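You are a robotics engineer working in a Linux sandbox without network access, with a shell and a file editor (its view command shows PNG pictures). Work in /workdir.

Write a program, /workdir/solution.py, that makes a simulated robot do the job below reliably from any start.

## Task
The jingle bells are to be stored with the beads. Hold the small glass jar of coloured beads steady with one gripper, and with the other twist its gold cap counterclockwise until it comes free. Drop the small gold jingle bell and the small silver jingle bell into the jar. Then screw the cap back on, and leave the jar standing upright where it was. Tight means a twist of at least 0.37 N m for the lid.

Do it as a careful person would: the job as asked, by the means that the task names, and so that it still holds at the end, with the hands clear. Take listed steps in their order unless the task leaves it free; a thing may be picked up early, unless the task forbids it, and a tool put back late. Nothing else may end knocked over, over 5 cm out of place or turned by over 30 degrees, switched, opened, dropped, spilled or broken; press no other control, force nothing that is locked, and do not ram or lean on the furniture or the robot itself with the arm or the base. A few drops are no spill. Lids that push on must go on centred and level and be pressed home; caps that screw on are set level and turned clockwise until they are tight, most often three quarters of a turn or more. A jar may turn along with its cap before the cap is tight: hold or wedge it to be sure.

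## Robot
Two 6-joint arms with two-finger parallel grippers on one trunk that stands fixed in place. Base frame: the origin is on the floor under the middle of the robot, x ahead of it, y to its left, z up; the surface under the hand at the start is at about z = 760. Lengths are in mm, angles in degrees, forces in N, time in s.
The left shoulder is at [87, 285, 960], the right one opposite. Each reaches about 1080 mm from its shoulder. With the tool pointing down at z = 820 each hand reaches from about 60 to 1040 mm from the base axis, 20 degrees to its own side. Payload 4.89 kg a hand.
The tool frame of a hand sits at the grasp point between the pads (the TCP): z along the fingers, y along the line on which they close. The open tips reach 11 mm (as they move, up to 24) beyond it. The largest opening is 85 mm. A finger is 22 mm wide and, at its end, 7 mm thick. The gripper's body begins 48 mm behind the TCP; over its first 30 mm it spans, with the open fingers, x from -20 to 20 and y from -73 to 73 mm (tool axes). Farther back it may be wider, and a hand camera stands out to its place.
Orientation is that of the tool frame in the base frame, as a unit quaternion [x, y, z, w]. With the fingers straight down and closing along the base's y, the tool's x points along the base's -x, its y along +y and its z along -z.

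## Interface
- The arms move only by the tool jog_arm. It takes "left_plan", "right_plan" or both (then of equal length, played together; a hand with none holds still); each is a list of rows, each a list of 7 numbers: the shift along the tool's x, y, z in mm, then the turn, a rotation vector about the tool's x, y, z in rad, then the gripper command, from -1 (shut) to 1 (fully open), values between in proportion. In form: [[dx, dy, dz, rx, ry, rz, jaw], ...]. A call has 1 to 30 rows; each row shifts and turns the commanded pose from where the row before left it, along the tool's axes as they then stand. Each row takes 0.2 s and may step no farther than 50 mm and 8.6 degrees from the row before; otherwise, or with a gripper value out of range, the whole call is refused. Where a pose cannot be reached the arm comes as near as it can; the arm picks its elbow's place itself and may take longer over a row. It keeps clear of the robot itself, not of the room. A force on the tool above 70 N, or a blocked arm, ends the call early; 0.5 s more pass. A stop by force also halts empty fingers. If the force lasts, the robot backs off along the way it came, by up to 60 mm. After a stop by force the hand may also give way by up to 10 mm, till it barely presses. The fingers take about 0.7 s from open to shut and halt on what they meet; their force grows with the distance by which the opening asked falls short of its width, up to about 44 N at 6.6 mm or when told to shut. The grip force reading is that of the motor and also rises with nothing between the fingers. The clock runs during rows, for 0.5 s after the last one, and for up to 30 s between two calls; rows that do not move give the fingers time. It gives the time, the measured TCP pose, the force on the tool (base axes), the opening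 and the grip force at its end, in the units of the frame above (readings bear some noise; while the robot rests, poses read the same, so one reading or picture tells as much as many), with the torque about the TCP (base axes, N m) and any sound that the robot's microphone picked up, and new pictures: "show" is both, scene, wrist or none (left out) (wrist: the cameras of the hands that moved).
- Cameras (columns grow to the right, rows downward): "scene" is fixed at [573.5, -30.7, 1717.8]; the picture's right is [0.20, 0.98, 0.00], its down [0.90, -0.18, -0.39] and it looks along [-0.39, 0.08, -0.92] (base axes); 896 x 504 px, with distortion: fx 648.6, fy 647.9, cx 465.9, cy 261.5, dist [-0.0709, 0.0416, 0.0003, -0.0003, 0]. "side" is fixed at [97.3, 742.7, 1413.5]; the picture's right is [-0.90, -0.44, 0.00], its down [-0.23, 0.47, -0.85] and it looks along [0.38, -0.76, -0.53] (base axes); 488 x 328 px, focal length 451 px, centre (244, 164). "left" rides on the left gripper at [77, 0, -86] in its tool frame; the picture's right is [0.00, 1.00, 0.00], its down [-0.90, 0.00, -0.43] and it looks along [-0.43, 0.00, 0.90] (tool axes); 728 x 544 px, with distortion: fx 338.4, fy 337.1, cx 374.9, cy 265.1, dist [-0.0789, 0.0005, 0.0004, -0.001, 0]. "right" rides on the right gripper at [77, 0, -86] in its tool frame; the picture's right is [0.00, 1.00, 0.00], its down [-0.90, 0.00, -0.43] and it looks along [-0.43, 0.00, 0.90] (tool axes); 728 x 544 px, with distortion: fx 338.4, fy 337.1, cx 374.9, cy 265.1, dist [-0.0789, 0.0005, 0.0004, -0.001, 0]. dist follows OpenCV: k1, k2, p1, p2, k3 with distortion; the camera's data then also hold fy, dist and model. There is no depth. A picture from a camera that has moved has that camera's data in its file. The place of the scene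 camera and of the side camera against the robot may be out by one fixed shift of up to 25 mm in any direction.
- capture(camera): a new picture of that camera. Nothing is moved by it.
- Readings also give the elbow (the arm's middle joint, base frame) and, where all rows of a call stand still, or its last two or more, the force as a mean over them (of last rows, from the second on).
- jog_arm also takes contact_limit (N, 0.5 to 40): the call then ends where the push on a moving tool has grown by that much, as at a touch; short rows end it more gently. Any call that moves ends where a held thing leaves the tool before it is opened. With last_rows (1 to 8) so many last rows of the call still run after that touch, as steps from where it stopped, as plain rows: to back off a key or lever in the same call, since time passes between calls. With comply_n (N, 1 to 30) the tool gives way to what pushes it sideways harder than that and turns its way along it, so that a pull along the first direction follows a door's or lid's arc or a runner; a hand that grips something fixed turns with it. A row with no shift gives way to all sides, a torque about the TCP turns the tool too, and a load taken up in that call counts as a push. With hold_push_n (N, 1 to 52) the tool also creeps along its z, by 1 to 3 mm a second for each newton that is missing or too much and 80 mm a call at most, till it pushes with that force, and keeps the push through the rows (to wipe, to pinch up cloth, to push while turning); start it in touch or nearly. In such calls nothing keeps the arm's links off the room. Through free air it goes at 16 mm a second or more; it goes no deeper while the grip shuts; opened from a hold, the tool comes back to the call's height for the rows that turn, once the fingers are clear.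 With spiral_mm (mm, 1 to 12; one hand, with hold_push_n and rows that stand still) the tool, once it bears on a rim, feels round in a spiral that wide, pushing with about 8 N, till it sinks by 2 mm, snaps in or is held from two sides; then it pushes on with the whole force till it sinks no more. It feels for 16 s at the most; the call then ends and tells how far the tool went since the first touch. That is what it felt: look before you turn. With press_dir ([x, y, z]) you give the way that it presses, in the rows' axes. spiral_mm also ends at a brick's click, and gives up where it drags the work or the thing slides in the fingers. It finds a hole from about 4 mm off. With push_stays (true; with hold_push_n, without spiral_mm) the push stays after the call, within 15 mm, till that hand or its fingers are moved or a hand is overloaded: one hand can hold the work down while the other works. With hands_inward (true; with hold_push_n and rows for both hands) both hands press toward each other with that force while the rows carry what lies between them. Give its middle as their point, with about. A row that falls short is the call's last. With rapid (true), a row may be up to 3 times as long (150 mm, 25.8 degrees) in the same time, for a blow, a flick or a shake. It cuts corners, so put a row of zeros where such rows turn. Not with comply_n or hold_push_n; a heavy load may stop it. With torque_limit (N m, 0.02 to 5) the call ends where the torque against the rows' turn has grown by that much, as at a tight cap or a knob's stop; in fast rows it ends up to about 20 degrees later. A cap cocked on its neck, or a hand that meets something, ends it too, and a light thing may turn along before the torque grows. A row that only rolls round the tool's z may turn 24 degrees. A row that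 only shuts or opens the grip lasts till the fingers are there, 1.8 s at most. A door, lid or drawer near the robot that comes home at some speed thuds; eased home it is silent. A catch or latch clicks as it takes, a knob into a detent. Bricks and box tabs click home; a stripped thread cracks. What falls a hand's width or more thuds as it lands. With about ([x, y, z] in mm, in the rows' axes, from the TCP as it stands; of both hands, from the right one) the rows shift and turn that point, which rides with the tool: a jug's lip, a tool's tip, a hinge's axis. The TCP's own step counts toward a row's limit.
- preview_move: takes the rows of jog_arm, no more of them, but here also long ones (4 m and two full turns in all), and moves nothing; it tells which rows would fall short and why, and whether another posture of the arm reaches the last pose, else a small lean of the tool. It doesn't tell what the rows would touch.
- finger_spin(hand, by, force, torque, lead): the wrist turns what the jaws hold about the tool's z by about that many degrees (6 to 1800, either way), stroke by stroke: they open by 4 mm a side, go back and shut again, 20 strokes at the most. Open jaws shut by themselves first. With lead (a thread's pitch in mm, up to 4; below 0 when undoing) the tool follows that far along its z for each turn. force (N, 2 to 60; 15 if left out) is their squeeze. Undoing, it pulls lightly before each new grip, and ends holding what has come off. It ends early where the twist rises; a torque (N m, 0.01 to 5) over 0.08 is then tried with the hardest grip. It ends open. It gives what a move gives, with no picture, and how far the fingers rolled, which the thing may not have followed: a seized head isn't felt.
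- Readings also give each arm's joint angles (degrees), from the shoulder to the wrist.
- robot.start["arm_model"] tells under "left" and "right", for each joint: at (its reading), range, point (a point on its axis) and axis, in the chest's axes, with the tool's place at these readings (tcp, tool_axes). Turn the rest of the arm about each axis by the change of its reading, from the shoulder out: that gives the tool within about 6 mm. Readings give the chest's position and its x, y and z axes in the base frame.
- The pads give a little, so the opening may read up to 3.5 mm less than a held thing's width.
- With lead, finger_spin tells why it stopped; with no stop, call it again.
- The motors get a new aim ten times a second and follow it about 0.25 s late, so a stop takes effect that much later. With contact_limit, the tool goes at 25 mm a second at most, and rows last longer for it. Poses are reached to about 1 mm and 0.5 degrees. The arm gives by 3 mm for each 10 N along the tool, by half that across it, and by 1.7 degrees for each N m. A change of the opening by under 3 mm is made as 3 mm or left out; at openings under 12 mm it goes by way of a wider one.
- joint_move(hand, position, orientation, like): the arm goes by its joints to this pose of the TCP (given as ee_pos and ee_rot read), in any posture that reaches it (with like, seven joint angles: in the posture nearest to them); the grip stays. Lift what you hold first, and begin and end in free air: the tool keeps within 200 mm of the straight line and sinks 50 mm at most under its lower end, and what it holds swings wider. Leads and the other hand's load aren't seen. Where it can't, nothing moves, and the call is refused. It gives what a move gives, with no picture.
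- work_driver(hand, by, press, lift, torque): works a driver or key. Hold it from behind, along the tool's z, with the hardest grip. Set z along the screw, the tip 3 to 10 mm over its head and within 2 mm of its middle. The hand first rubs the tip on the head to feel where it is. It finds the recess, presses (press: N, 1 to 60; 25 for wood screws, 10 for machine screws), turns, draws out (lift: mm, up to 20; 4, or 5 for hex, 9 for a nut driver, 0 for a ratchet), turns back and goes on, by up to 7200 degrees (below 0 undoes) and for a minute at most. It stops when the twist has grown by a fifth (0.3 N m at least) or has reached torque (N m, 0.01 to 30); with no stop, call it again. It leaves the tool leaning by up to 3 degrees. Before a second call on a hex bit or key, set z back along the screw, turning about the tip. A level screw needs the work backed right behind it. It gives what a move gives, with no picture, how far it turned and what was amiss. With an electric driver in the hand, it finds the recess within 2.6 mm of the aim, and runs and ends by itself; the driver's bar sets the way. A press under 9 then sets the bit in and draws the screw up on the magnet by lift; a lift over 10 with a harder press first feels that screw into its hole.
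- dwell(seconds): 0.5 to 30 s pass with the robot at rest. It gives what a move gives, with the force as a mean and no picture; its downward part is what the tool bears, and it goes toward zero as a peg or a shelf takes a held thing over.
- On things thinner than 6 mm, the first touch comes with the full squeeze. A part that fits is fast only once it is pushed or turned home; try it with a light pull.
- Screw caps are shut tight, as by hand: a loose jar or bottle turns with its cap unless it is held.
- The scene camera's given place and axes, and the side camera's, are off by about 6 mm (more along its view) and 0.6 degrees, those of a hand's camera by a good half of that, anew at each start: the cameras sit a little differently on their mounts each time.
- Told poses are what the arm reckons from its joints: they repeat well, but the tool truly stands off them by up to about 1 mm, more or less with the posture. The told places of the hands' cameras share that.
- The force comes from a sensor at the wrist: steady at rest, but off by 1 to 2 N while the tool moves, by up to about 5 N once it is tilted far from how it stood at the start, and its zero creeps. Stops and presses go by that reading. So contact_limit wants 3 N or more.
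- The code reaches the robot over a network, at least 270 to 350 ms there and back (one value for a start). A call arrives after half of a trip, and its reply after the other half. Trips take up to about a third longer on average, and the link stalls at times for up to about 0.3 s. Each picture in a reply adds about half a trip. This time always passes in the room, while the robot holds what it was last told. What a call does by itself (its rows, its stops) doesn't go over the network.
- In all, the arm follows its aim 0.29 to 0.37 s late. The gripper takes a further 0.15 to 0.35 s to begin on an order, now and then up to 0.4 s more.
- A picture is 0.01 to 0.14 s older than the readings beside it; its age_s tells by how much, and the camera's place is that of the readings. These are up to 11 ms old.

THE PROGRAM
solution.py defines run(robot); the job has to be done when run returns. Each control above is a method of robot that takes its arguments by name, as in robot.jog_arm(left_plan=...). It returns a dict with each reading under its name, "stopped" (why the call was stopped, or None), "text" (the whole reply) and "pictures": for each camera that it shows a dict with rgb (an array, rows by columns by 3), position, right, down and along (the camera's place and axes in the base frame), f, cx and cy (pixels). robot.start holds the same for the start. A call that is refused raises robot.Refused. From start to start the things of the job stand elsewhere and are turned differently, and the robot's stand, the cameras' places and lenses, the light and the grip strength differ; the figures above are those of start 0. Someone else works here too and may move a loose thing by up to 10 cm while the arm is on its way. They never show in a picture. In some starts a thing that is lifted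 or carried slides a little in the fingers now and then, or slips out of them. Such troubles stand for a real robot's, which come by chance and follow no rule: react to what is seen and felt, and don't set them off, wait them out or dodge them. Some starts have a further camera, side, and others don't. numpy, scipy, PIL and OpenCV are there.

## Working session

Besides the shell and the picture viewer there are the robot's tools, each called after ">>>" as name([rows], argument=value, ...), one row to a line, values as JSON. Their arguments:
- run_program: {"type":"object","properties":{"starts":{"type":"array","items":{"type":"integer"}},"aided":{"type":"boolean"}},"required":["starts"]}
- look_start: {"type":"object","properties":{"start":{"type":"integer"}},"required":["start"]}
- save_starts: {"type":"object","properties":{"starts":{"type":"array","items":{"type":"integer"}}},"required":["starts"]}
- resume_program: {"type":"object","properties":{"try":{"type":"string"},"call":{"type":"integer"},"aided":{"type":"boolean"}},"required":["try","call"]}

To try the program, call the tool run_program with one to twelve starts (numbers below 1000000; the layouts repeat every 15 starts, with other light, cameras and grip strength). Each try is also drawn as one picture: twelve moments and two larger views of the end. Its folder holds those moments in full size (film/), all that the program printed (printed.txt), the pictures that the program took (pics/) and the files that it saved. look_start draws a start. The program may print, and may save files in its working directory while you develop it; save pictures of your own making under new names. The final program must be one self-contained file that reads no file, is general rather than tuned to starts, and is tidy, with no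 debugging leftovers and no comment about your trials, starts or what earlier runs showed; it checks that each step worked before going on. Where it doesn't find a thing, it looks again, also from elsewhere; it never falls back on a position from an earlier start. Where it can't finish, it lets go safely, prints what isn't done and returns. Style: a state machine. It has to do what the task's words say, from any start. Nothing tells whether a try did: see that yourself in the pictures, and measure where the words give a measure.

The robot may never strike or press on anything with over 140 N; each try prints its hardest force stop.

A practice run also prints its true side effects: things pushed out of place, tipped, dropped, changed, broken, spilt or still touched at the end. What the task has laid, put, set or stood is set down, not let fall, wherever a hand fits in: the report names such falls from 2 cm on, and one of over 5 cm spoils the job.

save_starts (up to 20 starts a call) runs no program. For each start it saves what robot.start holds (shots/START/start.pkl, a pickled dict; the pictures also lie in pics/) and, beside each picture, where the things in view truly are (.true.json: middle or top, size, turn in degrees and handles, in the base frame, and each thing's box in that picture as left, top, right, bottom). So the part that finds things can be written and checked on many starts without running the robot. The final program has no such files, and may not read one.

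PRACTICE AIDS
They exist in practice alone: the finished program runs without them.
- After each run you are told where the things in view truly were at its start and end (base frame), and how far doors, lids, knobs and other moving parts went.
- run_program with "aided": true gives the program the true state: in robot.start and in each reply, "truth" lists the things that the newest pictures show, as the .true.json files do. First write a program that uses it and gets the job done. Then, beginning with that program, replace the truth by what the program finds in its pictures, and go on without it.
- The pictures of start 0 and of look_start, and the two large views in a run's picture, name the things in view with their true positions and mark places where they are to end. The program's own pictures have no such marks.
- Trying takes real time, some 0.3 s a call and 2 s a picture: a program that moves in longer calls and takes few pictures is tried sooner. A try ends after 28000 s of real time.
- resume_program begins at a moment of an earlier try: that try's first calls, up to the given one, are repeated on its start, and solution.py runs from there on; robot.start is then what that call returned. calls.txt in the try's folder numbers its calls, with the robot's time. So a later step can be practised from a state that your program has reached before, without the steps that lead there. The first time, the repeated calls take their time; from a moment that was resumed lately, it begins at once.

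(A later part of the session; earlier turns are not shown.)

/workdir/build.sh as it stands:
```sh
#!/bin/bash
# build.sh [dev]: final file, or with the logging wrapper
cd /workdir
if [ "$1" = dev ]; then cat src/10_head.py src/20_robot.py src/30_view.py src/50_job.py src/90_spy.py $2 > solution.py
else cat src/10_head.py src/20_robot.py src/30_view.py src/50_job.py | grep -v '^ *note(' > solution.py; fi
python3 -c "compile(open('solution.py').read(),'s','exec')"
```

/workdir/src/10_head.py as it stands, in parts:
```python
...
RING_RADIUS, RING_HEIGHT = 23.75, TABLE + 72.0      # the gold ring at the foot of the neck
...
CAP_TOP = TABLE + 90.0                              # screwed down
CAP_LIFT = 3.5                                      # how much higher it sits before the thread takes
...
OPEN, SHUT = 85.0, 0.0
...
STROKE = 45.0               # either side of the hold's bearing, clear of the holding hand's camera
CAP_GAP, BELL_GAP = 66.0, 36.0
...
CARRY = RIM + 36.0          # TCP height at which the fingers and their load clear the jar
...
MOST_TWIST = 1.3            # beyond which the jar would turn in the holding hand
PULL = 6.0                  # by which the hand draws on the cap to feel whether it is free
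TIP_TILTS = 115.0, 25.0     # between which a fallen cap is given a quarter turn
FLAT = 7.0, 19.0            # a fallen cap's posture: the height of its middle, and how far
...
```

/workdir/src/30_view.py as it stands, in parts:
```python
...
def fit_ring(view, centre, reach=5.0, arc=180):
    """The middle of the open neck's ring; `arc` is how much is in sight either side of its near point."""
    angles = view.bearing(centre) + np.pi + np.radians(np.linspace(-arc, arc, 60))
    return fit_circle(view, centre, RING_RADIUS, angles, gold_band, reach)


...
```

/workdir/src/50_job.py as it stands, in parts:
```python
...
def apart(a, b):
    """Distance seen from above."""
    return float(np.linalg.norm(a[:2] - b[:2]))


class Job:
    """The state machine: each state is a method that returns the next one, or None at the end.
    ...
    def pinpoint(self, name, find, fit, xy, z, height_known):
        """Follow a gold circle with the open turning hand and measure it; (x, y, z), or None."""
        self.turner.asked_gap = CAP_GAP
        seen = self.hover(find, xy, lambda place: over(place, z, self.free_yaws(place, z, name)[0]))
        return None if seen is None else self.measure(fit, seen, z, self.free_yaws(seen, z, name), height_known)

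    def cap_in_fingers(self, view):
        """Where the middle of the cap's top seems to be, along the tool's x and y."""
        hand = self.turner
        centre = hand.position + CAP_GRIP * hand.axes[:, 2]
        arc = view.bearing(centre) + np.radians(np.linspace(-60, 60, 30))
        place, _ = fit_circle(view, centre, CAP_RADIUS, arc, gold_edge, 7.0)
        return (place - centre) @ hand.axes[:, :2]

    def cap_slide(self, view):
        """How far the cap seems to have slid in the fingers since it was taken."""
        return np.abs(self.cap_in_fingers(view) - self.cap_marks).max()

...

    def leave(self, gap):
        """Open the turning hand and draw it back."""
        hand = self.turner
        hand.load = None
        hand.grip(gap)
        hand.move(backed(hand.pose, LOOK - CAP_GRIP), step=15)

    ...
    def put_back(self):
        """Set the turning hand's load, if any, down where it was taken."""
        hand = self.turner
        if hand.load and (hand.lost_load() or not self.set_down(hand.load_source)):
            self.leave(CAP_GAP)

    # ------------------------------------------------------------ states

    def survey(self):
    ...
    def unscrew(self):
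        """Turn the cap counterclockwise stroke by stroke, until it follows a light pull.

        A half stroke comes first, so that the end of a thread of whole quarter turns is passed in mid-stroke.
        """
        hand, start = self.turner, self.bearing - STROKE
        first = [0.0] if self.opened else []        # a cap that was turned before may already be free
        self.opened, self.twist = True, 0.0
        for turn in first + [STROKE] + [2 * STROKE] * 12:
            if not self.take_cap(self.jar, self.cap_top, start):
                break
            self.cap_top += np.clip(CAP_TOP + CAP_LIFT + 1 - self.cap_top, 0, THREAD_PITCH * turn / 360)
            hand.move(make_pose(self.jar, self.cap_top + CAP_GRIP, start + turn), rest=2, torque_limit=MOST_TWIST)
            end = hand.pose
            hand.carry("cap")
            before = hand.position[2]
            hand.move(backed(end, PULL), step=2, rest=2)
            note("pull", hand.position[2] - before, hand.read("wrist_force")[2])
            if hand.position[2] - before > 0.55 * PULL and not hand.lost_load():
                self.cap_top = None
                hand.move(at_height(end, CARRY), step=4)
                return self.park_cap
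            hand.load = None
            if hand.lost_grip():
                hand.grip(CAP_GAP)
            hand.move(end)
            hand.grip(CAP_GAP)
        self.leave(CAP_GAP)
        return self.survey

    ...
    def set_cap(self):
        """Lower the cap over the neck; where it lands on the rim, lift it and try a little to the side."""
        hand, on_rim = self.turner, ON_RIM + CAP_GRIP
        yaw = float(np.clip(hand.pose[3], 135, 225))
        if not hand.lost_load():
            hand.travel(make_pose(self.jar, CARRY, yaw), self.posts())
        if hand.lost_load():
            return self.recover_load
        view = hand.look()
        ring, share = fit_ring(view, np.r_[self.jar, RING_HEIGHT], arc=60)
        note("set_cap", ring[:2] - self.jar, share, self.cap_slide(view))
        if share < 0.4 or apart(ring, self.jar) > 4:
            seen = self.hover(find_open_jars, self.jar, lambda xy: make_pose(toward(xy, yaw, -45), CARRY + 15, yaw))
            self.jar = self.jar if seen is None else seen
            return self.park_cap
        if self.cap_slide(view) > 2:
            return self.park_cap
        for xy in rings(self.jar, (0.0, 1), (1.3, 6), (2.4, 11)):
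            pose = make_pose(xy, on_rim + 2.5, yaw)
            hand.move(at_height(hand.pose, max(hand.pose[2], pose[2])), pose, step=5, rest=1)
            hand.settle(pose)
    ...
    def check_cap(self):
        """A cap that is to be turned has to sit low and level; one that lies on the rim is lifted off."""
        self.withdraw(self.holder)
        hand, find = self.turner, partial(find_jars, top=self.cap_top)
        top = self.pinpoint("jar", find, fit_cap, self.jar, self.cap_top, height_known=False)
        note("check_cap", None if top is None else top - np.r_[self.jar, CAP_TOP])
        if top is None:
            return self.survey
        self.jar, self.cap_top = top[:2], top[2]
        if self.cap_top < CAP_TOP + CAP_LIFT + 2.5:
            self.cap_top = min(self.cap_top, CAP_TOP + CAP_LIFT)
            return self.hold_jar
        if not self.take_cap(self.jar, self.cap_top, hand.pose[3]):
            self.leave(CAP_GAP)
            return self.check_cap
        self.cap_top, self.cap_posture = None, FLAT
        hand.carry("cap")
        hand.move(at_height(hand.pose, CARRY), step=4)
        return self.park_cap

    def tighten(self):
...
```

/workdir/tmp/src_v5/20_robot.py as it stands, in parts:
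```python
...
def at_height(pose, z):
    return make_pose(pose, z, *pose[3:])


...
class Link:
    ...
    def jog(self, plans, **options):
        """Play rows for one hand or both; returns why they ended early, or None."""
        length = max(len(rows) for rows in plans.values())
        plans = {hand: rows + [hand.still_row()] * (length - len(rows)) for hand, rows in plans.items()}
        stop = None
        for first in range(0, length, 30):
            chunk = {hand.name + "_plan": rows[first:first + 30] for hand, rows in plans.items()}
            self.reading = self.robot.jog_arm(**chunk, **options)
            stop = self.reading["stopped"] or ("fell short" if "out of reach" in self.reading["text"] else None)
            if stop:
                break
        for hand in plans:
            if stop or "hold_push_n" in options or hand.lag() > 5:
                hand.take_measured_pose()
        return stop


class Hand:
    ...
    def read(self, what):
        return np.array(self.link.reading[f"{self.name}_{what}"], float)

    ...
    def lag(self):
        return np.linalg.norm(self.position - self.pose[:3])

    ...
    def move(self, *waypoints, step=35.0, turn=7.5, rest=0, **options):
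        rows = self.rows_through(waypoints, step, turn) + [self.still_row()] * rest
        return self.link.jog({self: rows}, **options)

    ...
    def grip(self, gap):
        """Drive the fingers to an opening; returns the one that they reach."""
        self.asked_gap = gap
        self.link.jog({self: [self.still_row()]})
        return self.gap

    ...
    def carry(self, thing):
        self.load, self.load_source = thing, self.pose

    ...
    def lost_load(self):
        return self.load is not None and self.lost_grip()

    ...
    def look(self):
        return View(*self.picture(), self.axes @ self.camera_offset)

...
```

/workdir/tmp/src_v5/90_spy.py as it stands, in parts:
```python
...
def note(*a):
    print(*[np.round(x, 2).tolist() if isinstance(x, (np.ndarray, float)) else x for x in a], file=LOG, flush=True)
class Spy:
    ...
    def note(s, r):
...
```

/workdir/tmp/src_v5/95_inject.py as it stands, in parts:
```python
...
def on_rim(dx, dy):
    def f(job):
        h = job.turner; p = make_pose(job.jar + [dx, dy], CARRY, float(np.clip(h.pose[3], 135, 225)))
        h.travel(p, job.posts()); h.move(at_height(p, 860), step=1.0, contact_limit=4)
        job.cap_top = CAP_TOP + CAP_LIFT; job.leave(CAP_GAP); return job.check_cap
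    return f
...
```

```bash
cd /workdir; cp -r src tmp/src_v6; python3 - <<'EOF'
p='src/50_job.py'
s=open(p).read()
def rep(old,new):
    global s
    assert s.count(old)==1,(s.count(old),old)
    s=s.replace(old,new)
rep('''        """Turn the cap counterclockwise stroke by stroke, until it follows a light pull.

        A half stroke comes first, so that the end of a thread of whole quarter turns is passed in mid-stroke.
        """
        hand, start = self.turner, self.bearing - STROKE
''','''        """Turn the cap counterclockwise stroke by stroke, until it follows a light pull.

        A half stroke comes first, so that the end of a thread of whole quarter turns is passed in mid-stroke.
        """
        hand, start, hold = self.turner, self.bearing - STROKE, self.holder.pose
''')
a=s.index('''            end = hand.pose
            hand.carry("cap")
''')
b=s.index('''        self.leave(CAP_GAP)
        return self.survey

    def park_cap''')
s=s[:a]+'''            if self.lift_cap():
                return self.park_cap
            self.holder.move(hold)
'''+s[b:]
rep('''    def leave(self, gap):
''','''    def lift_cap(self):
        """Draw the gripped cap up; whether it leaves the jar. If the jar stays on it, let go where it sat."""
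        hand = self.turner
        hand.carry("cap")
        held_back = hand.move(at_height(hand.pose, CARRY), step=1.0, rest=1, contact_limit=PULL)
        if hand.lost_load() or (not held_back and self.neck_shows(hand.look())):
            self.cap_top = None
            return True
        hand.move(hand.load_source, step=1.0, contact_limit=PULL)
        hand.load = None
        hand.grip(CAP_GAP)
        return False

    def leave(self, gap):
''')
rep('''    def cap_in_fingers(self, view):
''','''    def neck_shows(self, view):
        """Whether the open jar stands in its place under the carried cap."""
        ring, share = fit_ring(view, np.r_[self.jar, RING_HEIGHT], arc=60)
        note("neck_shows", ring[:2] - self.jar, share)
        return share > 0.4 and apart(ring, self.jar) < 4

    def cap_in_fingers(self, view):
''')
rep('''        ring, share = fit_ring(view, np.r_[self.jar, RING_HEIGHT], arc=60)
        note("set_cap", ring[:2] - self.jar, share, self.cap_slide(view))
        if share < 0.4 or apart(ring, self.jar) > 4:
''','''        note("set_cap", self.cap_slide(view))
        if not self.neck_shows(view):
''')
rep('''        self.cap_top, self.cap_posture = None, FLAT
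        hand.carry("cap")
        hand.move(at_height(hand.pose, CARRY), step=4)
        return self.park_cap
''','''        if not self.lift_cap():
            self.leave(CAP_GAP)
            return self.hold_jar
        self.cap_posture = FLAT
        return self.park_cap
''')
open(p,'w').write(s)

p='src/10_head.py'
s=open(p).read()
rep('''PULL = 6.0                  # by which the hand draws on the cap to feel whether it is free
''','''PULL = 5.0                  # the force with which the hand draws on the cap to feel whether it is free
''')
open(p,'w').write(s)

p='src/20_robot.py'
s=open(p).read()
rep('''        for hand in plans:
            if stop or "hold_push_n" in options or hand.lag() > 5:
''','''        for hand in self.hands if stop else plans:
            if stop or "hold_push_n" in options or hand.lag() > 5:
''')
open(p,'w').write(s)
EOF
./build.sh dev; sed -n '/def unscrew/,/def park_cap/p' src/50_job.py; cat src/95_inject.py; cat tmp/f2.py | head -40; sed -n 328,350p src/20_robot.py
```

```text
    def unscrew(self):
        """Turn the cap counterclockwise stroke by stroke, until it follows a light pull.

        A half stroke comes first, so that the end of a thread of whole quarter turns is passed in mid-stroke.
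        """
        hand, start, hold = self.turner, self.bearing - STROKE, self.holder.pose
        first = [0.0] if self.opened else []        # a cap that was turned before may already be free
        self.opened, self.twist = True, 0.0
        for turn in first + [STROKE] + [2 * STROKE] * 12:
            if not self.take_cap(self.jar, self.cap_top, start):
                break
            self.cap_top += np.clip(CAP_TOP + CAP_LIFT + 1 - self.cap_top, 0, THREAD_PITCH * turn / 360)
            hand.move(make_pose(self.jar, self.cap_top + CAP_GRIP, start + turn), rest=2, torque_limit=MOST_TWIST)
            if self.lift_cap():
                return self.park_cap
            self.holder.move(hold)
        self.leave(CAP_GAP)
        return self.survey

    def park_cap(self):

# dev only: self-made faults to exercise the recovery paths. FAULTS maps the layout's jar place to a list of faults
def _fault_list(robot):
    jar = [t for t in robot.start['truth'] if t['name'] == 'bead jar'][0]['centre']
    return list(FAULTS[min(FAULTS, key=lambda k: np.hypot(k[0] - jar[0], k[1] - jar[1]))])
_jog = Link.jog
def jog(self, plans, **o):
    job = self.job
    for f in list(job.faults):
        hand = job.turner
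        if f[0] == 'slip' and f[1] == self.robot.tag and hand in plans and hand.load:
            # ('slip', state, condition on xyz relative to the jar)
            p, A, rows = hand.position, hand.axes, plans[hand]
            for i, r in enumerate(rows):
                p = p + A @ r[:3]; A = A @ Rotation.from_rotvec(r[3:6]).as_matrix()
                if f[2](apart(p, job.jar), p[2]):
                    job.faults.remove(f); note('INJECT slip', f[1], p)
                    jaw = 2 * (hand.gap + 14) / OPEN - 1
                    k = max(0, i - 1)
                    new = rows[:k] + [r[:6] + [jaw] for r in rows[k:i + 2]]
                    _jog(self, {hand: new}); _jog(self, {hand: [hand.still_row()]}); hand.take_measured_pose()
                    return 'left the tool'
    return _jog(self, plans, **o)
Link.jog = jog
def _hook(name):
    f0 = getattr(Job, name)
    def g(self):
        for f in list(self.faults):
            if f[0] == 'before' and f[1] == name:
                self.faults.remove(f); note('INJECT before', name); r = f[2](self)
                if callable(r): return r
                break
        return f0(self)
    g.__name__ = name; setattr(Job, name, g)
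for _n in 'survey hold_jar aim_at_cap unscrew park_cap pick_bell drop_bell measure_neck fetch_cap set_cap check_cap tighten check_tight'.split(): _hook(_n)
_init = Job.__init__
def init(self, robot):
    _init(self, robot); self.link.job = self; self.faults = _fault_list(robot)
Job.__init__ = init
def shift(what, dx, dy):
    def f(job):
        if what == 'bell': job.bells[job.bell] = job.bells[job.bell] + [dx, dy]
        else: setattr(job, what, getattr(job, what) + [dx, dy])
    return f
def on_rim(dx, dy):
    def f(job):
        h = job.turner; p = make_pose(job.jar + [dx, dy], CARRY, float(np.clip(h.pose[3], 135, 225)))
        h.travel(p, job.posts()); h.move(at_height(p, 860), step=1.0, contact_limit=4)
        job.cap_top = CAP_TOP + CAP_LIFT; job.leave(CAP_GAP); return job.check_cap
    return f
def swap(job):
    ph = Job.plan_hold
    def plan(self):
        self.link.hands, keep = self.link.hands, self.link.hands[0].room
        left = self.link.hands[0]
        left.room = lambda poses, posts, other, gap=None: -1 if gap == OPEN else keep(poses, posts, other, gap)
        try: return ph(self)
        finally: del left.room
    job.plan_hold = plan.__get__(job)
def flip(quarters):
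    def f(job):
        job.choose_turner(job.cap, True); h = job.turner
        top = job.pinpoint("cap", find_laid_caps, fit_cap, job.cap, TABLE + CAP_HEIGHT, height_known=True)
        job.cap = top[:2]; job.cap_posture = FLAT
        r = job.tip_cap()
        return r if quarters == 2 else job.survey
    return f
def all_sweeps(job):
    def ts(enough):
        r = Job.take_stock(job, enough)
        if enough > 1: return ['x']
        del job.take_stock; return r
    job.take_stock = ts
def undo(job):
    h = job.turner; job.take_cap(job.jar, job.cap_top, job.bearing - STROKE); h.move(h.pose, rest=2); idle = h.read('torque')[2]; T = []
    for k in range(16):
        h.move(h.pose + [0, 0, 0, 1.5, 0], rest=2); T.append(round(float(idle - h.read('torque')[2]), 2))
    print('twist', job.twist, 'undo', T); job.leave(CAP_GAP); job.twist = 0.0
FAULTS = {
 (354,61): [('before','survey',all_sweeps), ('before','check_tight',undo)],
 (397,154): [('before','set_cap',on_rim(4,3)), ('slip','drop_bell',lambda d,z: d<60 and z>870)],
 (228,-148): [('before','survey',all_sweeps), ('before','hold_jar',swap), ('slip','drop_bell',lambda d,z: d<100 and z>860)],
 (468,157): [('before','fetch_cap',flip(1)), ('before','check_tight',undo)],
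 (397,225): [('slip','unscrew',lambda d,z: z>876), ('slip','drop_bell',lambda d,z: d<25)],
 (257,137): [('slip','park_cap',lambda d,z: d>30), ('slip','drop_bell',lambda d,z: z>850)],
 (293,-21): [('slip','set_cap',lambda d,z: d<20), ('slip','drop_bell',lambda d,z: d<45)],
 (411,141): [('before','survey',all_sweeps), ('slip','set_cap',lambda d,z: d<2 and z<880), ('before','hold_jar',swap)],
}
    def travel(self, goal, posts):
        """Go to a pose through free air. Ends early only if the load is lost."""
        for wanted in (10 if self.load else 20, 45, 70):
            if np.allclose(goal, self.pose):
                return
            route = self.plan(goal, posts, wanted)
            waypoints = [b for a, b in zip([self.pose] + route, route) if not np.allclose(a, b)]
            stop = self.move(*waypoints, step=15.0 if self.load else 35.0)
            if not stop or self.lost_load():
                return
        raise Stuck(f"the {self.name} hand's way is blocked: {stop}")
```

```bash
cd /workdir; cat > tmp/f3.py <<'EOF'
def on_lift(n, what):
    def arm(job):
        count = [0]
        def lift():
            count[0] += 1
            if count[0] != n: return Job.lift_cap(job)
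            note('INJECT', what); return what(job)
        job.lift_cap = lift
    return arm
def loose(job):
    job.holder.grip(68.0); r = Job.lift_cap(job); job.holder.grip(SHUT); return r
def slide(mm):
    def f(job):
        h = job.turner; p = h.pose
        def move(*w, **o):
            del h.move; h.grip(58.0); h.move(at_height(p, p[2] + mm)); h.grip(SHUT); return h.move(*w, **o)
        h.move = move
        return Job.lift_cap(job)
    return f
def too_high(job):
    def pp(*a, **k):
        del job.pinpoint; t = Job.pinpoint(job, *a, **k); t[2] = max(t[2], CAP_TOP + CAP_LIFT + 2.6); return t
    job.pinpoint = pp
FAULTS = {
 (354,61): [('before','unscrew',lambda j: on_lift(2, loose)(j))],
 (397,154): [('before','unscrew',lambda j: on_lift(2, slide(6))(j)), ('before','set_cap',on_rim(4,3))],
 (314,204): [('before','unscrew',lambda j: on_lift(1, slide(14))(j)), ('before','check_cap',too_high)],
 (397,225): [('slip','unscrew',lambda d,z: z>876 and False), ('before','unscrew',lambda j: on_lift(4, slide(6))(j))],
 (257,137): [('before','unscrew',lambda j: on_lift(3, loose)(j)), ('before','hold_jar',swap)],
 (307,48): [], (418,203): [], (228,-148): [], (468,157): [], (293,-21): [], (411,141): [], (283,97): [],
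}
EOF
./build.sh dev "src/95_inject.py tmp/f3.py"
```

```text
(no output)
```

>>> run_program(starts=[120,121,122,123,124,125,12,11,48,35], aided=true)

```text
start 120: the program ran to its end; ended at 388 s after 171 calls; force stops 0; side effects: none; picture: runs/029_start120/film.png
truly, at the start (base frame, mm): bead jar middle [354.0, 61.0, 804.0], turned 30.0 degrees; jingle bell middle [337.0, 204.0, 770.0], turned 94.0 degrees; jingle bell middle [407.0, -121.0, 770.0], turned -121.0 degrees; ornament stand middle [572.0, -180.0, 864.0], turned 90.0 degrees; bead bowl middle [468.0, 0.0, 783.0], turned 90.0 degrees; lid middle [354.0, 61.0, 844.0], turned 29.0 degrees; gift box lid middle [720.0, -180.0, 769.0], turned 93.0 degrees; mini pom-pom middle [758.0, 15.0, 771.0], turned 105.0 degrees; star ornament middle [536.0, -345.0, 762.0], turned 110.0 degrees; mini pom-pom middle [776.0, 11.0, 771.0], turned 110.0 degrees; mini pom-pom middle [766.0, 30.0, 771.0], turned 126.0 degrees; pipe cleaner middle [603.0, 278.0, 763.0]; rubber stamp middle [720.0, -330.0, 799.0], turned 158.0 degrees; mini pom-pom middle [797.0, -12.0, 771.0], turned 127.0 degrees; mini pom-pom middle [783.0, 28.0, 771.0], turned 94.0 degrees; pom-pom tray middle [790.0, 5.0, 771.0], turned 90.0 degrees
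truly, at the end (base frame, mm): bead jar middle [355.0, 62.0, 804.0], turned 29.0 degrees; jingle bell middle [365.0, 52.0, 792.0], turned 118.0 degrees; jingle bell middle [360.0, 78.0, 798.0], turned -111.0 degrees; sponge middle [550.0, -450.0, 776.0]; star ornament middle [536.0, -345.0, 762.0], turned 110.0 degrees; pipe cleaner middle [603.0, 278.0, 763.0]; pipe cleaner middle [632.0, 277.0, 763.0]
Both bells are in the jar, and its cap is on with 0.60 N m.
OPEN BELL BELL CAP CLOSE

start 121: the program ran to its end; ended at 546 s after 253 calls; force stops 0; side effects: none; picture: runs/029_start121/film.png
truly, at the start (base frame, mm): bead jar middle [397.0, 154.0, 804.0], turned -45.0 degrees; jingle bell middle [369.0, -10.0, 770.0], turned -97.0 degrees; jingle bell middle [340.0, 54.0, 770.0], turned -64.0 degrees; yarn ball middle [629.0, 629.0, 806.0], turned 110.0 degrees; lid middle [397.0, 154.0, 844.0], turned -45.0 degrees; yarn end middle [687.0, 602.0, 776.0]; ornament stand middle [572.0, -230.0, 864.0], turned 90.0 degrees; bead bowl middle [667.0, -50.0, 783.0], turned 90.0 degrees
truly, at the end (base frame, mm): bead jar middle [396.0, 154.0, 804.0], turned -45.0 degrees; jingle bell middle [396.0, 144.0, 789.0], turned 71.0 degrees; jingle bell middle [409.0, 158.0, 794.0], turned 18.0 degrees; sponge middle [550.0, -500.0, 776.0]; star ornament middle [536.0, -395.0, 762.0], turned 110.0 degrees; yarn ball middle [629.0, 629.0, 806.0], turned 110.0 degrees; lid middle [396.0, 154.0, 844.0], turned 61.0 degrees; ornament stand middle [572.0, -230.0, 864.0], turned 90.0 degrees; yarn end middle [687.0, 602.0, 776.0]
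Both bells are in the jar, and its cap is on with 0.65 N m.
OPEN BELL BELL measure_neck fetch_cap check_cap survey feel_cap tip_cap find_standing_cap tip_cap feel_cap CAP CLOSE

start 122: the program ran to its end; ended at 361 s after 167 calls; force stops 0; side effects: none; picture: runs/029_start122/film.png
truly, at the start (base frame, mm): bead jar middle [307.0, 48.0, 804.0], turned -154.0 degrees; jingle bell middle [367.0, -218.0, 770.0], turned -112.0 degrees; jingle bell middle [323.0, -33.0, 770.0], turned 11.0 degrees; ornament stand middle [622.0, -180.0, 864.0], turned 90.0 degrees; pipe cleaner middle [653.0, 278.0, 763.0]; pipe cleaner middle [682.0, 277.0, 763.0]; star ornament middle [586.0, -345.0, 762.0], turned 110.0 degrees; coiling dowel middle [735.0, 230.0, 765.0], turned 94.0 degrees; lid middle [307.0, 48.0, 844.0], turned -154.0 degrees; bead bowl middle [694.0, 0.0, 783.0], turned 90.0 degrees
truly, at the end (base frame, mm): bead jar middle [307.0, 48.0, 804.0], turned -154.0 degrees; jingle bell middle [296.0, 53.0, 791.0], turned -115.0 degrees; jingle bell middle [321.0, 41.0, 794.0], turned 133.0 degrees; sponge middle [600.0, -450.0, 776.0]; star ornament middle [586.0, -345.0, 762.0], turned 110.0 degrees; yarn ball middle [679.0, 679.0, 806.0], turned 110.0 degrees
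Both bells are in the jar, and its cap is on with 0.64 N m.
OPEN BELL BELL CAP CLOSE

start 123: the program ran to its end; ended at 575 s after 264 calls; force stops 0; side effects: none; picture: runs/029_start123/film.png
truly, at the start (base frame, mm): bead jar middle [314.0, 204.0, 804.0], turned -111.0 degrees; jingle bell middle [389.0, 92.0, 770.0], turned 56.0 degrees; jingle bell middle [295.0, -191.0, 770.0], turned -71.0 degrees; bead bowl middle [659.0, -50.0, 783.0], turned 90.0 degrees; ornament stand middle [622.0, -230.0, 864.0], turned 90.0 degrees; yarn ball middle [679.0, 629.0, 806.0], turned 110.0 degrees; lid middle [314.0, 204.0, 844.0], turned -111.0 degrees; yarn end middle [737.0, 602.0, 776.0]; gift box lid middle [770.0, -230.0, 769.0], turned 93.0 degrees; pipe cleaner middle [653.0, 228.0, 763.0]; mini pom-pom middle [808.0, -35.0, 771.0], turned 105.0 degrees; mini pom-pom middle [816.0, -20.0, 771.0], turned 126.0 degrees; pipe cleaner middle [682.0, 227.0, 763.0]; mini pom-pom middle [826.0, -39.0, 771.0], turned 110.0 degrees
truly, at the end (base frame, mm): bead jar middle [308.0, 203.0, 804.0], turned -112.0 degrees; jingle bell middle [296.0, 201.0, 790.0], turned -178.0 degrees; jingle bell middle [310.0, 202.0, 797.0], turned -50.0 degrees; sponge middle [600.0, -500.0, 776.0]; lid middle [308.0, 203.0, 844.0], turned -16.0 degrees; star ornament middle [586.0, -395.0, 762.0], turned 110.0 degrees; yarn ball middle [679.0, 629.0, 806.0], turned 110.0 degrees
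The cap slipped out of the fingers; looking for it.
Both bells are in the jar, and its cap is on with 0.65 N m.
OPEN recover_load survey check_cap hold_jar hold_jar hold_jar hold_jar hold_jar hold_jar hold_jar aim_at_cap unscrew park_cap BELL BELL CAP CLOSE

start 124: the program ran to its end; ended at 404 s after 190 calls; force stops 0; side effects: none; picture: runs/029_start124/film.png
truly, at the start (base frame, mm): bead jar middle [397.0, 225.0, 804.0], turned -76.0 degrees; jingle bell middle [297.0, -220.0, 770.0], turned 47.0 degrees; jingle bell middle [344.0, -139.0, 770.0], turned 157.0 degrees; bead bowl middle [550.0, -91.0, 783.0], turned 90.0 degrees; ornament stand middle [572.0, -230.0, 864.0], turned 90.0 degrees; gift box lid middle [720.0, -230.0, 769.0], turned 93.0 degrees; mini pom-pom middle [758.0, -35.0, 771.0], turned 105.0 degrees; mini pom-pom middle [766.0, -20.0, 771.0], turned 126.0 degrees; mini pom-pom middle [776.0, -39.0, 771.0], turned 110.0 degrees; star ornament middle [536.0, -395.0, 762.0], turned 110.0 degrees; mini pom-pom middle [797.0, -62.0, 771.0], turned 127.0 degrees; mini pom-pom middle [783.0, -22.0, 771.0], turned 94.0 degrees; yarn ball middle [629.0, 629.0, 806.0], turned 110.0 degrees; mini pom-pom middle [777.0, -6.0, 771.0], turned 152.0 degrees; pom-pom tray middle [790.0, -45.0, 771.0], turned 90.0 degrees; mini pom-pom middle [796.0, -34.0, 771.0], turned 133.0 degrees
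truly, at the end (base frame, mm): bead jar middle [396.0, 225.0, 804.0], turned -77.0 degrees; jingle bell middle [386.0, 217.0, 790.0], turned -172.0 degrees; jingle bell middle [400.0, 221.0, 796.0], turned -176.0 degrees; sponge middle [550.0, -500.0, 776.0]; lid middle [396.0, 225.0, 844.0], turned -25.0 degrees; star ornament middle [536.0, -395.0, 762.0], turned 110.0 degrees; yarn ball middle [629.0, 629.0, 806.0], turned 110.0 degrees; ornament stand middle [572.0, -230.0, 864.0], turned 90.0 degrees; yarn end middle [687.0, 602.0, 776.0]; rubber stamp middle [720.0, -380.0, 799.0], turned 158.0 degrees
truly, parts that move: brown first winding arch turns from 0 (shut) to 120 (open) degrees: 0 at the start, 0 to 0 on the way, 0 at the end
Both bells are in the jar, and its cap is on with 0.66 N m.
OPEN BELL BELL CAP CLOSE

start 125: the program ran to its end; ended at 389 s after 169 calls; force stops 0; side effects: none; picture: runs/029_start125/film.png
truly, at the start (base frame, mm): bead jar middle [257.0, 137.0, 804.0], turned 177.0 degrees; jingle bell middle [311.0, 9.0, 770.0], turned -29.0 degrees; jingle bell middle [352.0, -145.0, 770.0], turned -142.0 degrees; bead bowl middle [502.0, 0.0, 783.0], turned 90.0 degrees; ornament stand middle [572.0, -180.0, 864.0], turned 90.0 degrees; pipe cleaner middle [603.0, 278.0, 763.0]; pipe cleaner middle [632.0, 278.0, 763.0]; gift box lid middle [720.0, -180.0, 769.0], turned 93.0 degrees; yarn ball middle [628.0, 679.0, 806.0], turned 110.0 degrees; coiling dowel middle [685.0, 230.0, 765.0], turned 94.0 degrees; mini pom-pom middle [758.0, 16.0, 771.0], turned 105.0 degrees; mini pom-pom middle [766.0, 31.0, 771.0], turned 126.0 degrees; mini pom-pom middle [776.0, 11.0, 771.0], turned 110.0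 degrees; yarn end middle [686.0, 652.0, 776.0]; mini pom-pom middle [783.0, 29.0, 771.0], turned 94.0 degrees; mini pom-pom middle [797.0, -11.0, 771.0], turned 127.0 degrees
truly, at the end (base frame, mm): bead jar middle [258.0, 136.0, 804.0], turned 178.0 degrees; jingle bell middle [255.0, 147.0, 790.0], turned -33.0 degrees; jingle bell middle [269.0, 138.0, 795.0], turned 119.0 degrees; sponge middle [550.0, -450.0, 776.0]; star ornament middle [536.0, -345.0, 762.0], turned 110.0 degrees; yarn ball middle [628.0, 679.0, 806.0], turned 110.0 degrees; pipe cleaner middle [603.0, 278.0, 763.0]; pipe cleaner middle [632.0, 278.0, 763.0]; lid middle [258.0, 136.0, 844.0], turned -131.0 degrees
Both bells are in the jar, and its cap is on with 0.67 N m.
OPEN BELL BELL CAP CLOSE

start 12: the program ran to its end; ended at 428 s after 200 calls; force stops 0; side effects: none; picture: runs/029_start12/film.png
truly, at the start (base frame, mm): bead jar middle [228.0, -148.0, 804.0], turned -69.0 degrees; jingle bell middle [251.0, 31.0, 770.0], turned 164.0 degrees; jingle bell middle [214.0, -3.0, 770.0], turned 93.0 degrees; sponge middle [550.0, -500.0, 776.0]; rubber stamp middle [720.0, -380.0, 799.0], turned 158.0 degrees; star ornament middle [536.0, -395.0, 762.0], turned 110.0 degrees; ink pad middle [720.0, -500.0, 768.0], turned 90.0 degrees; bead bowl middle [598.0, -50.0, 783.0], turned 90.0 degrees; ornament stand middle [572.0, -230.0, 864.0], turned 90.0 degrees; gift box lid middle [720.0, -230.0, 769.0], turned 93.0 degrees; lid middle [228.0, -148.0, 844.0], turned -69.0 degrees; ruled index card middle [890.0, -450.0, 761.0], turned 79.0 degrees; pipe cleaner middle [603.0, 228.0, 763.0]; gift box middle [840.0, -230.0, 795.0], turned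 90.0 degrees
truly, at the end (base frame, mm): bead jar middle [228.0, -147.0, 804.0], turned -69.0 degrees; jingle bell middle [217.0, -155.0, 790.0], turned 108.0 degrees; jingle bell middle [238.0, -134.0, 796.0], turned -23.0 degrees; sponge middle [550.0, -500.0, 776.0]; star ornament middle [536.0, -395.0, 762.0], turned 110.0 degrees; ornament stand middle [572.0, -230.0, 864.0], turned 90.0 degrees; lid middle [228.0, -147.0, 844.0], turned -12.0 degrees; rubber stamp middle [720.0, -380.0, 799.0], turned 158.0 degrees; pipe cleaner middle [603.0, 228.0, 763.0]
Both bells are in the jar, and its cap is on with 0.63 N m.
OPEN BELL BELL measure_neck fetch_cap set_cap park_cap CAP CLOSE

start 11: the program ran to its end; ended at 368 s after 163 calls; force stops 0; side effects: none; picture: runs/029_start11/film.png
truly, at the start (base frame, mm): bead jar middle [418.0, 203.0, 804.0], turned 165.0 degrees; jingle bell middle [291.0, 136.0, 770.0], turned -6.0 degrees; jingle bell middle [318.0, 49.0, 770.0], turned -73.0 degrees; bead bowl middle [667.0, 0.0, 783.0], turned 90.0 degrees; lid middle [418.0, 203.0, 844.0], turned 165.0 degrees; ornament stand middle [572.0, -180.0, 864.0], turned 90.0 degrees; mini pom-pom middle [758.0, 15.0, 771.0], turned 105.0 degrees; yarn ball middle [629.0, 679.0, 806.0], turned 110.0 degrees; mini pom-pom middle [766.0, 30.0, 771.0], turned 126.0 degrees; mini pom-pom middle [776.0, 11.0, 771.0], turned 110.0 degrees; mini pom-pom middle [777.0, 44.0, 771.0], turned 152.0 degrees; mini pom-pom middle [783.0, 28.0, 771.0], turned 94.0 degrees; mini pom-pom middle [796.0, 16.0, 771.0], turned 133.0 degrees; pom-pom tray middle [790.0, 5.0, 771.0], turned 90.0 degrees; mini pom-pom middle [795.0, 41.0, 771.0],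 turned 148.0 degrees; mini pom-pom middle [797.0, -12.0, 771.0], turned 127.0 degrees
truly, at the end (base frame, mm): bead jar middle [418.0, 202.0, 804.0], turned 165.0 degrees; jingle bell middle [416.0, 212.0, 789.0], turned 26.0 degrees; jingle bell middle [429.0, 202.0, 795.0], turned -21.0 degrees; sponge middle [550.0, -450.0, 776.0]; lid middle [418.0, 202.0, 844.0], turned -141.0 degrees; star ornament middle [536.0, -345.0, 762.0], turned 110.0 degrees; yarn ball middle [629.0, 679.0, 806.0], turned 110.0 degrees; pipe cleaner middle [603.0, 278.0, 763.0]; pipe cleaner middle [632.0, 277.0, 763.0]; yarn end middle [687.0, 652.0, 776.0]
Both bells are in the jar, and its cap is on with 0.62 N m.
OPEN BELL BELL CAP CLOSE

start 48: the program ran to its end; ended at 568 s after 257 calls; force stops 0; side effects: none; picture: runs/029_start48/film.png
truly, at the start (base frame, mm): bead jar middle [314.0, 204.0, 804.0], turned -111.0 degrees; jingle bell middle [389.0, 92.0, 770.0], turned 56.0 degrees; jingle bell middle [295.0, -191.0, 770.0], turned -71.0 degrees; bead bowl middle [659.0, -50.0, 783.0], turned 90.0 degrees; lid middle [314.0, 204.0, 844.0], turned -111.0 degrees; ornament stand middle [622.0, -230.0, 864.0], turned 90.0 degrees; mini pom-pom middle [808.0, -34.0, 771.0], turned 105.0 degrees; mini pom-pom middle [816.0, -19.0, 771.0], turned 126.0 degrees; mini pom-pom middle [826.0, -39.0, 771.0], turned 110.0 degrees; mini pom-pom middle [827.0, -6.0, 771.0], turned 152.0 degrees; pipe cleaner middle [653.0, 228.0, 763.0]; coiling dowel middle [735.0, 180.0, 765.0], turned 94.0 degrees; mini pom-pom middle [833.0, -21.0, 771.0], turned 94.0 degrees; pipe cleaner middle [682.0, 228.0, 763.0]; mini pom-pom middle [845.0, -9.0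, 771.0], turned 148.0 degrees; mini pom-pom middle [846.0, -34.0, 771.0], turned 133.0 degrees
truly, at the end (base frame, mm): bead jar middle [312.0, 203.0, 804.0], turned -111.0 degrees; jingle bell middle [302.0, 200.0, 790.0], turned -162.0 degrees; jingle bell middle [323.0, 214.0, 796.0], turned -115.0 degrees; sponge middle [600.0, -500.0, 776.0]; lid middle [312.0, 203.0, 844.0], turned -15.0 degrees; star ornament middle [586.0, -395.0, 762.0], turned 110.0 degrees; yarn ball middle [679.0, 629.0, 806.0], turned 110.0 degrees
The cap slipped out of the fingers; looking for it.
Both bells are in the jar, and its cap is on with 0.62 N m.
OPEN recover_load survey check_cap hold_jar hold_jar hold_jar hold_jar hold_jar hold_jar aim_at_cap unscrew park_cap BELL BELL CAP CLOSE

start 35: the program ran to its end; ended at 702 s after 305 calls; force stops 0; side effects: none; picture: runs/029_start35/film.png
truly, at the start (base frame, mm): bead jar middle [257.0, 137.0, 804.0], turned 177.0 degrees; jingle bell middle [311.0, 9.0, 770.0], turned -29.0 degrees; jingle bell middle [352.0, -145.0, 770.0], turned -142.0 degrees; ornament stand middle [572.0, -180.0, 864.0], turned 90.0 degrees; bead bowl middle [502.0, 0.0, 783.0], turned 90.0 degrees; gift box lid middle [720.0, -180.0, 769.0], turned 93.0 degrees; star ornament middle [536.0, -345.0, 762.0], turned 110.0 degrees; rubber stamp middle [720.0, -330.0, 799.0], turned 158.0 degrees; pipe cleaner middle [603.0, 278.0, 763.0]; pipe cleaner middle [632.0, 277.0, 763.0]; mini pom-pom middle [758.0, 15.0, 771.0], turned 105.0 degrees; gift box middle [840.0, -180.0, 795.0], turned 90.0 degrees; sponge middle [550.0, -450.0, 776.0]; mini pom-pom middle [776.0, 11.0, 771.0], turned 110.0 degrees; mini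 pom-pom middle [766.0, 30.0, 771.0], turned 126.0 degrees; mini pom-pom middle [797.0, -12.0, 771.0], turned 127.0 degrees
truly, at the end (base frame, mm): bead jar middle [258.0, 134.0, 804.0], turned -179.0 degrees; jingle bell middle [251.0, 141.0, 791.0], turned 7.0 degrees; jingle bell middle [269.0, 128.0, 796.0], turned -49.0 degrees; sponge middle [550.0, -450.0, 776.0]; star ornament middle [536.0, -345.0, 762.0], turned 110.0 degrees; pipe cleaner middle [603.0, 278.0, 763.0]; pipe cleaner middle [632.0, 277.0, 763.0]; lid middle [258.0, 134.0, 844.0], turned -82.0 degrees
Held up: the right hand has no free way to [257. 136. 910.].
The cap slipped out of the fingers; looking for it.
Held up: the right hand has no free way to [257. 135. 912.].
Both bells are in the jar, and its cap is on with 0.62 N m.
survey hold_jar hold_jar hold_jar aim_at_cap OPEN recover_load survey check_cap hold_jar aim_at_cap survey check_cap hold_jar aim_at_cap unscrew park_cap BELL BELL measure_neck fetch_cap set_cap park_cap CAP CLOSE
```

```bash
cd /workdir; grep -h "^neck_shows" runs/029_*/log.txt | tr '\n' ';' | sed 's/neck_shows//g'; echo; awk '/== check_cap/&&!d{p=1} /== aim_at_cap/&&p{p=0;d=1} p' runs/029_start123/log.txt | cut -c1-200 | head -70
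```

```text
 [0.52, 0.77] 0.82; [0.09, -0.55] 1.0; [0.65, -1.75] 1.0; [-1.05, 0.15] 0.95; [-0.8, -0.34] 0.97; [-5.98, 5.98] 0.7; [0.3, -0.95] 1.0; [-0.56, 0.0] 1.0; [-0.3, 0.7] 0.75; [1.25, 0.09] 0.87; [-0.7, -0.7] 1.0; [0.54, 0.21] 0.75; [2.1, -5.9] 0.4; [-2.12, -1.59] 1.0; [0.96, 1.54] 0.77; [-0.36, -0.34] 1.0; [-1.09, -0.11] 1.0; [-0.64, -4.75] 0.4; [0.75, -0.6] 1.0; [-0.36, 0.09] 1.0; [0.11, -0.09] 1.0; [0.05, 0.16] 1.0; [0.25, 0.34] 1.0; [2.31, -5.94] 0.2; [1.05, 0.3] 1.0; [1.2, 0.3] 0.85;
== check_cap
 #51 119s l n10 [400.7, 480.0, 1079.7] yaw 180.0 F [0.2, -0.3, -0.3] T [0.03, 0.01, 0.0] gap 85.1 
 #52 123s r n15 [314.4, 204.0, 913.7] yaw 180.3 F [-0.1, 0.2, 0.6] T [-0.03, -0.01, 0.01] gap 66.0 
  -> sight [311.45, 204.86]
 #54 125s r n2 [311.3, 205.1, 913.7] yaw 180.3 F [0.5, -0.1, 0.3] T [0.04, 0.06, 0.0] gap 66.0 
 #56 130s r n14 [311.5, 205.5, 913.5] yaw 90.0 F [0.2, -0.2, 0.8] T [0.03, 0.04, 0.01] gap 66.0 
   shares [1.0, 1.0] -0.2 1.3
  -> measure [313.57, 203.67, 850.4]
check_cap [-1.1, -0.03, 6.1]
 #58 134s r n11 [313.5, 204.2, 866.7] yaw 90.1 F [-0.3, 0.0, 0.6] T [0.0, -0.03, 0.03] gap 66.0 
 #59 135s r n3 [313.7, 203.2, 865.9] yaw 90.1 F [0.0, 0.1, 0.6] T [-0.02, 0.01, 0.02] gap 66.0 
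 #60 138s r n1 [313.6, 203.3, 866.0] yaw 90.1 F [-0.1, 0.3, 0.7] T [-0.03, -0.01, 0.02] gap 49.9 
 #61 142s r n19 [313.4, 203.7, 884.0] yaw 90.1 F [-0.1, -0.4, -2.1] T [0.06, -0.03, -0.01] gap 49.9 
   MOVED bead jar 0 [314.0, 204.0, 804.0] -> [314.0, 205.0, 822.0] tilt 0
   MOVED lid 0 [314.0, 204.0, 844.0] -> [314.0, 205.0, 862.0] tilt 0
neck_shows [2.1, -5.9] 0.4
 #63 148s r n18 [313.4, 203.6, 866.0] yaw 90.1 F [0.1, 0.2, -0.1] T [-0.02, 0.02, 0.01] gap 49.9 
   MOVED bead jar 0 [314.0, 204.0, 822.0] -> [314.0, 205.0, 804.0] tilt 0
   MOVED lid 0 [314.0, 204.0, 862.0] -> [314.0, 205.0, 845.0] tilt 0
 #64 149s r n1 [313.4, 203.6, 866.0] yaw 90.1 F [0.3, 0.2, 1.0] T [-0.02, 0.03, 0.01] gap 66.0 
 #65 150s r n1 [313.4, 203.6, 866.0] yaw 90.1 F [0.4, 0.1, 0.9] T [0.01, 0.05, 0.01] gap 66.0 
 #66 152s r n4 [313.1, 204.0, 915.8] yaw 90.1 F [0.2, 0.2, 0.1] T [-0.02, 0.03, -0.01] gap 66.0 
== hold_jar
  -> plan_hold ['left', np.float64(240.0)]
 #67 158s r n25 [400.1, -479.6, 1080.3] yaw 179.9 F [-0.5, 0.5, 0.3] T [-0.07, -0.06, 0.0] gap 84.9 
 #68 163s l n19 [367.5, 296.8, 927.5] yaw 239.8 F [-2.1, -2.0, -0.5] T [0.05, -0.18, 0.03] gap 85.1 
  -> sight [315.55, 209.51]
 #70 168s l n7 [369.0, 302.2, 836.1] yaw 239.8 F [-1.9, -2.0, -0.4] T [0.04, -0.16, -0.01] gap 85.1 
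  -> sight [319.35, 214.36]
 #72 170s l n1 [369.1, 302.2, 836.1] yaw 239.9 F [-2.0, -2.1, -0.6] T [0.02, -0.16, 0.0] gap 85.1 
 #73 172s l n6 [367.2, 296.9, 927.1] yaw 239.8 F [-2.0, -2.0, -0.4] T [0.04, -0.16, -0.03] gap 85.1 
== hold_jar
  -> plan_hold ['left', np.float64(247.5)]
 #74 174s l n2 [360.3, 313.5, 927.6] yaw 247.2 F [-2.4, -2.0, -0.1] T [0.07, -0.23, 0.1] gap 85.1 
  -> sight [315.13, 210.66]
 #76 179s l n7 [355.8, 310.5, 836.1] yaw 247.1 F [-2.5, -2.4, 0.0] T [0.1, -0.23, 0.11] gap 85.1 
  -> sight [316.49, 216.52]
 #78 181s l n1 [355.8, 310.4, 836.2] yaw 247.3 F [-2.3, -2.5, -0.2] T [0.08, -0.2, 0.07] gap 85.1 
 #79 183s l n6 [360.6, 314.3, 927.3] yaw 247.2 F [-2.5, -2.6, -0.7] T [0.02, -0.17, 0.05] gap 85.1 
== hold_jar
  -> plan_hold ['left', np.float64(247.5)]
 #80 184s l n2 [357.2, 316.3, 927.5] yaw 247.4 F [-2.1, -2.3, -0.1] T [0.07, -0.19, 0.04] gap 85.1 
  -> sight [315.24, 210.24]
 #82 190s l n7 [356.4, 310.2, 836.6] yaw 247.2 F [-1.8, -2.0, -0.2] T [0.05, -0.17, 0.04] gap 85.1 
  -> sight [316.48, 216.9]
 #84 191s l n1 [356.4, 310.2, 836.7] yaw 247.4 F [-2.0, -2.0, -0.2] T [0.05, -0.18, 0.07] gap 85.1 
 #85 194s l n6 [357.4, 316.2, 928.1] yaw 247.3 F [-2.5, -2.1, -0.7] T [0.0, -0.17, 0.1] gap 85.1 
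== hold_jar
  -> plan_hold ['left', np.float64(247.5)]
 #86 195s l n2 [357.5, 316.2, 927.9] yaw 247.4 F [-2.7, -2.1, -1.0] T [-0.04, -0.17, 0.11] gap 85.1 
  -> sight [314.86, 210.54]
 #88 200s l n7 [355.8, 310.7, 836.6] yaw 247.2 F [-2.5, -2.1, -0.2] T [0.07, -0.2, 0.12] gap 85.1 
  -> sight [316.52, 216.4]
 #90 202s l n1 [355.7, 310.7, 836.7] yaw 247.4 F [-2.2, -1.9, 0.0] T [0.08, -0.18, 0.1] gap 85.1 
 #91 204s l n6 [357.5, 316.7, 927.7] yaw 247.3 F [-2.1, -2.0, -0.9] T [-0.04, -0.17, 0.06] gap 85.1 
== hold_jar
  -> plan_hold ['left', np.float64(247.5)]
 #92 206s l n2 [357.6, 315.8, 927.7] yaw 247.4 F [-2.2, -2.3, -0.8] T [0.0, -0.16, 0.05] gap 85.1 
  -> sight [314.86, 210.45]
 #94 211s l n7 [356.1, 310.3, 836.7] yaw 247.2 F [-2.0, -1.9, -0.6] T [0.01, -0.17, 0.07] gap 85.1 
  -> sight [316.5, 216.87]
 #96 213s l n1 [356.1, 310.0, 836.6] yaw 247.2 F [-2.4, -2.1, -0.5] T [0.03, -0.19, 0.11] gap 85.1 
 #97 215s l n6 [356.9, 315.7, 927.4] yaw 247.3 F [-2.2, -2.5, -0.7] T [0.0, -0.16, 0.04] gap 85.1 
== hold_jar
  -> plan_hold ['left', np.float64(247.5)]
 #98 217s l n2 [357.2, 316.5, 928.2] yaw 247.2 F [-2.2, -2.6, -0.4] T [0.05, -0.18, 0.04] gap 85.1 
  -> sight [315.12, 210.29]
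 #100 222s l n7 [356.2, 310.4, 836.3] yaw 247.2 F [-2.4, -1.9, -0.8] T [-0.04, -0.18, 0.13] gap 85.1 
  -> sight [316.5, 216.31]
 #102 224s l n1 [356.2, 310.4, 836.4] yaw 247.2 F [-2.1, -1.9, -0.3] T [0.03, -0.19, 0.09] gap 85.1 
```

```bash
cd /workdir; grep -n "^== \|plan_hold\|INJECT\|sight\|stopped\|MOVED bead\|neck_shows\|set_cap" runs/029_start35/log.txt | cut -c1-210 | head -75
```

```text
1:== survey
11:INJECT before hold_jar
12:== hold_jar
13:  -> plan_hold ['left', np.float64(262.5)]
19:== hold_jar
20:  -> plan_hold ['left', np.float64(277.5)]
21:== hold_jar
22:  -> plan_hold ['left', np.float64(232.5)]
24:  -> sight [257.58, 135.87]
26:  -> sight [256.94, 135.44]
28:  -> sight [256.61, 136.11]
30:  -> sight [256.58, 136.46]
32:== aim_at_cap
36:== survey
46:== hold_jar
47:  -> plan_hold ['left', np.float64(232.5)]
50:  -> sight [258.03, 135.36]
52:  -> sight [256.87, 135.33]
54:  -> sight [256.71, 135.38]
56:  -> sight [256.62, 136.15]
58:== aim_at_cap
63:INJECT before unscrew
64:== unscrew
68: #59 144s r n25 [258.6, 136.5, 861.5] yaw 232.2 F [-0.8, 0.8, -1.3] T [-0.09, -0.08, -0.02] gap 50.8 stopped in row 5 (right hand): the force on the tool changed by as much as was asked; the commanded pose n
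76: #67 160s r n24 [257.7, 136.5, 862.9] yaw 277.7 F [-0.8, 1.2, -0.5] T [-0.1, -0.04, -0.01] gap 50.8 stopped in row 5 (right hand): the force on the tool changed by as much as was asked; the commanded pose no
84:INJECT <function loose at 0x7fe770f41d00>
86: #76 183s r n23 [258.2, 136.7, 884.8] yaw 277.3 F [0.1, -0.1, 0.0] T [0.01, 0.0, -0.03] gap 21.5 stopped in row 23 (right hand): the held thing left the tool; the commanded pose is now the measured one
89:== park_cap
90:== recover_load
92:== survey
106:== check_cap
109:  -> sight [256.95, 135.9]
115:== hold_jar
116:  -> plan_hold ['left', np.float64(232.5)]
119:  -> sight [257.77, 134.23]
121:  -> sight [256.79, 133.81]
123:  -> sight [257.08, 135.13]
125:  -> sight [256.5, 134.81]
127:== aim_at_cap
131:== survey
141:== check_cap
144:  -> sight [257.69, 134.78]
150:== hold_jar
151:  -> plan_hold ['left', np.float64(232.5)]
154:  -> sight [258.86, 133.67]
156:  -> sight [257.55, 132.77]
158:  -> sight [257.47, 133.74]
160:  -> sight [257.12, 134.07]
162:== aim_at_cap
167:== unscrew
172: #152 373s r n23 [258.0, 134.4, 863.4] yaw 187.6 F [-0.4, -0.1, 1.0] T [0.0, -0.04, 0.0] gap 50.8 stopped in row 5 (right hand): the force on the tool changed by as much as was asked; the commanded pose now
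179: #159 385s r n23 [258.3, 134.3, 863.2] yaw 232.3 F [-0.5, 0.6, 0.3] T [-0.11, -0.06, -0.01] gap 50.8 stopped in row 4 (right hand): the force on the tool changed by as much as was asked; the commanded pose 
188:neck_shows [0.11, -0.09] 1.0
189:== park_cap
195: #170 414s r n16 [385.1, 89.0, 783.6] yaw 277.4 F [-0.5, 0.3, 0.9] T [-0.01, -0.1, 0.02] gap 50.5 stopped in row 11 (right hand): the force on the tool changed by as much as was asked; the commanded pose no
199:  -> sight [385.6, 88.6]
203:== pick_bell
206:  -> sight [310.75, 9.5]
211:== drop_bell
214:  -> sight [258.34, 134.35]
220:== check_bell
221:== pick_bell
224:  -> sight [351.96, -144.86]
229:== drop_bell
232:  -> sight [258.3, 134.3]
238:== check_bell
239:== measure_neck
240:  -> sight [258.35, 134.25]
245:== fetch_cap
247:  -> sight [385.74, 88.72]
258:== set_cap
261:set_cap 4.21
262:neck_shows [0.05, 0.16] 1.0
263:== park_cap
269: #220 518s r n16 [338.9, 201.4, 781.8] yaw 180.3 F [-0.4, -0.4, 0.9] T [0.1, -0.09, 0.02] gap 50.5 stopped in row 12 (right hand): the force on the tool changed by as much as was asked; the commanded pose n
```

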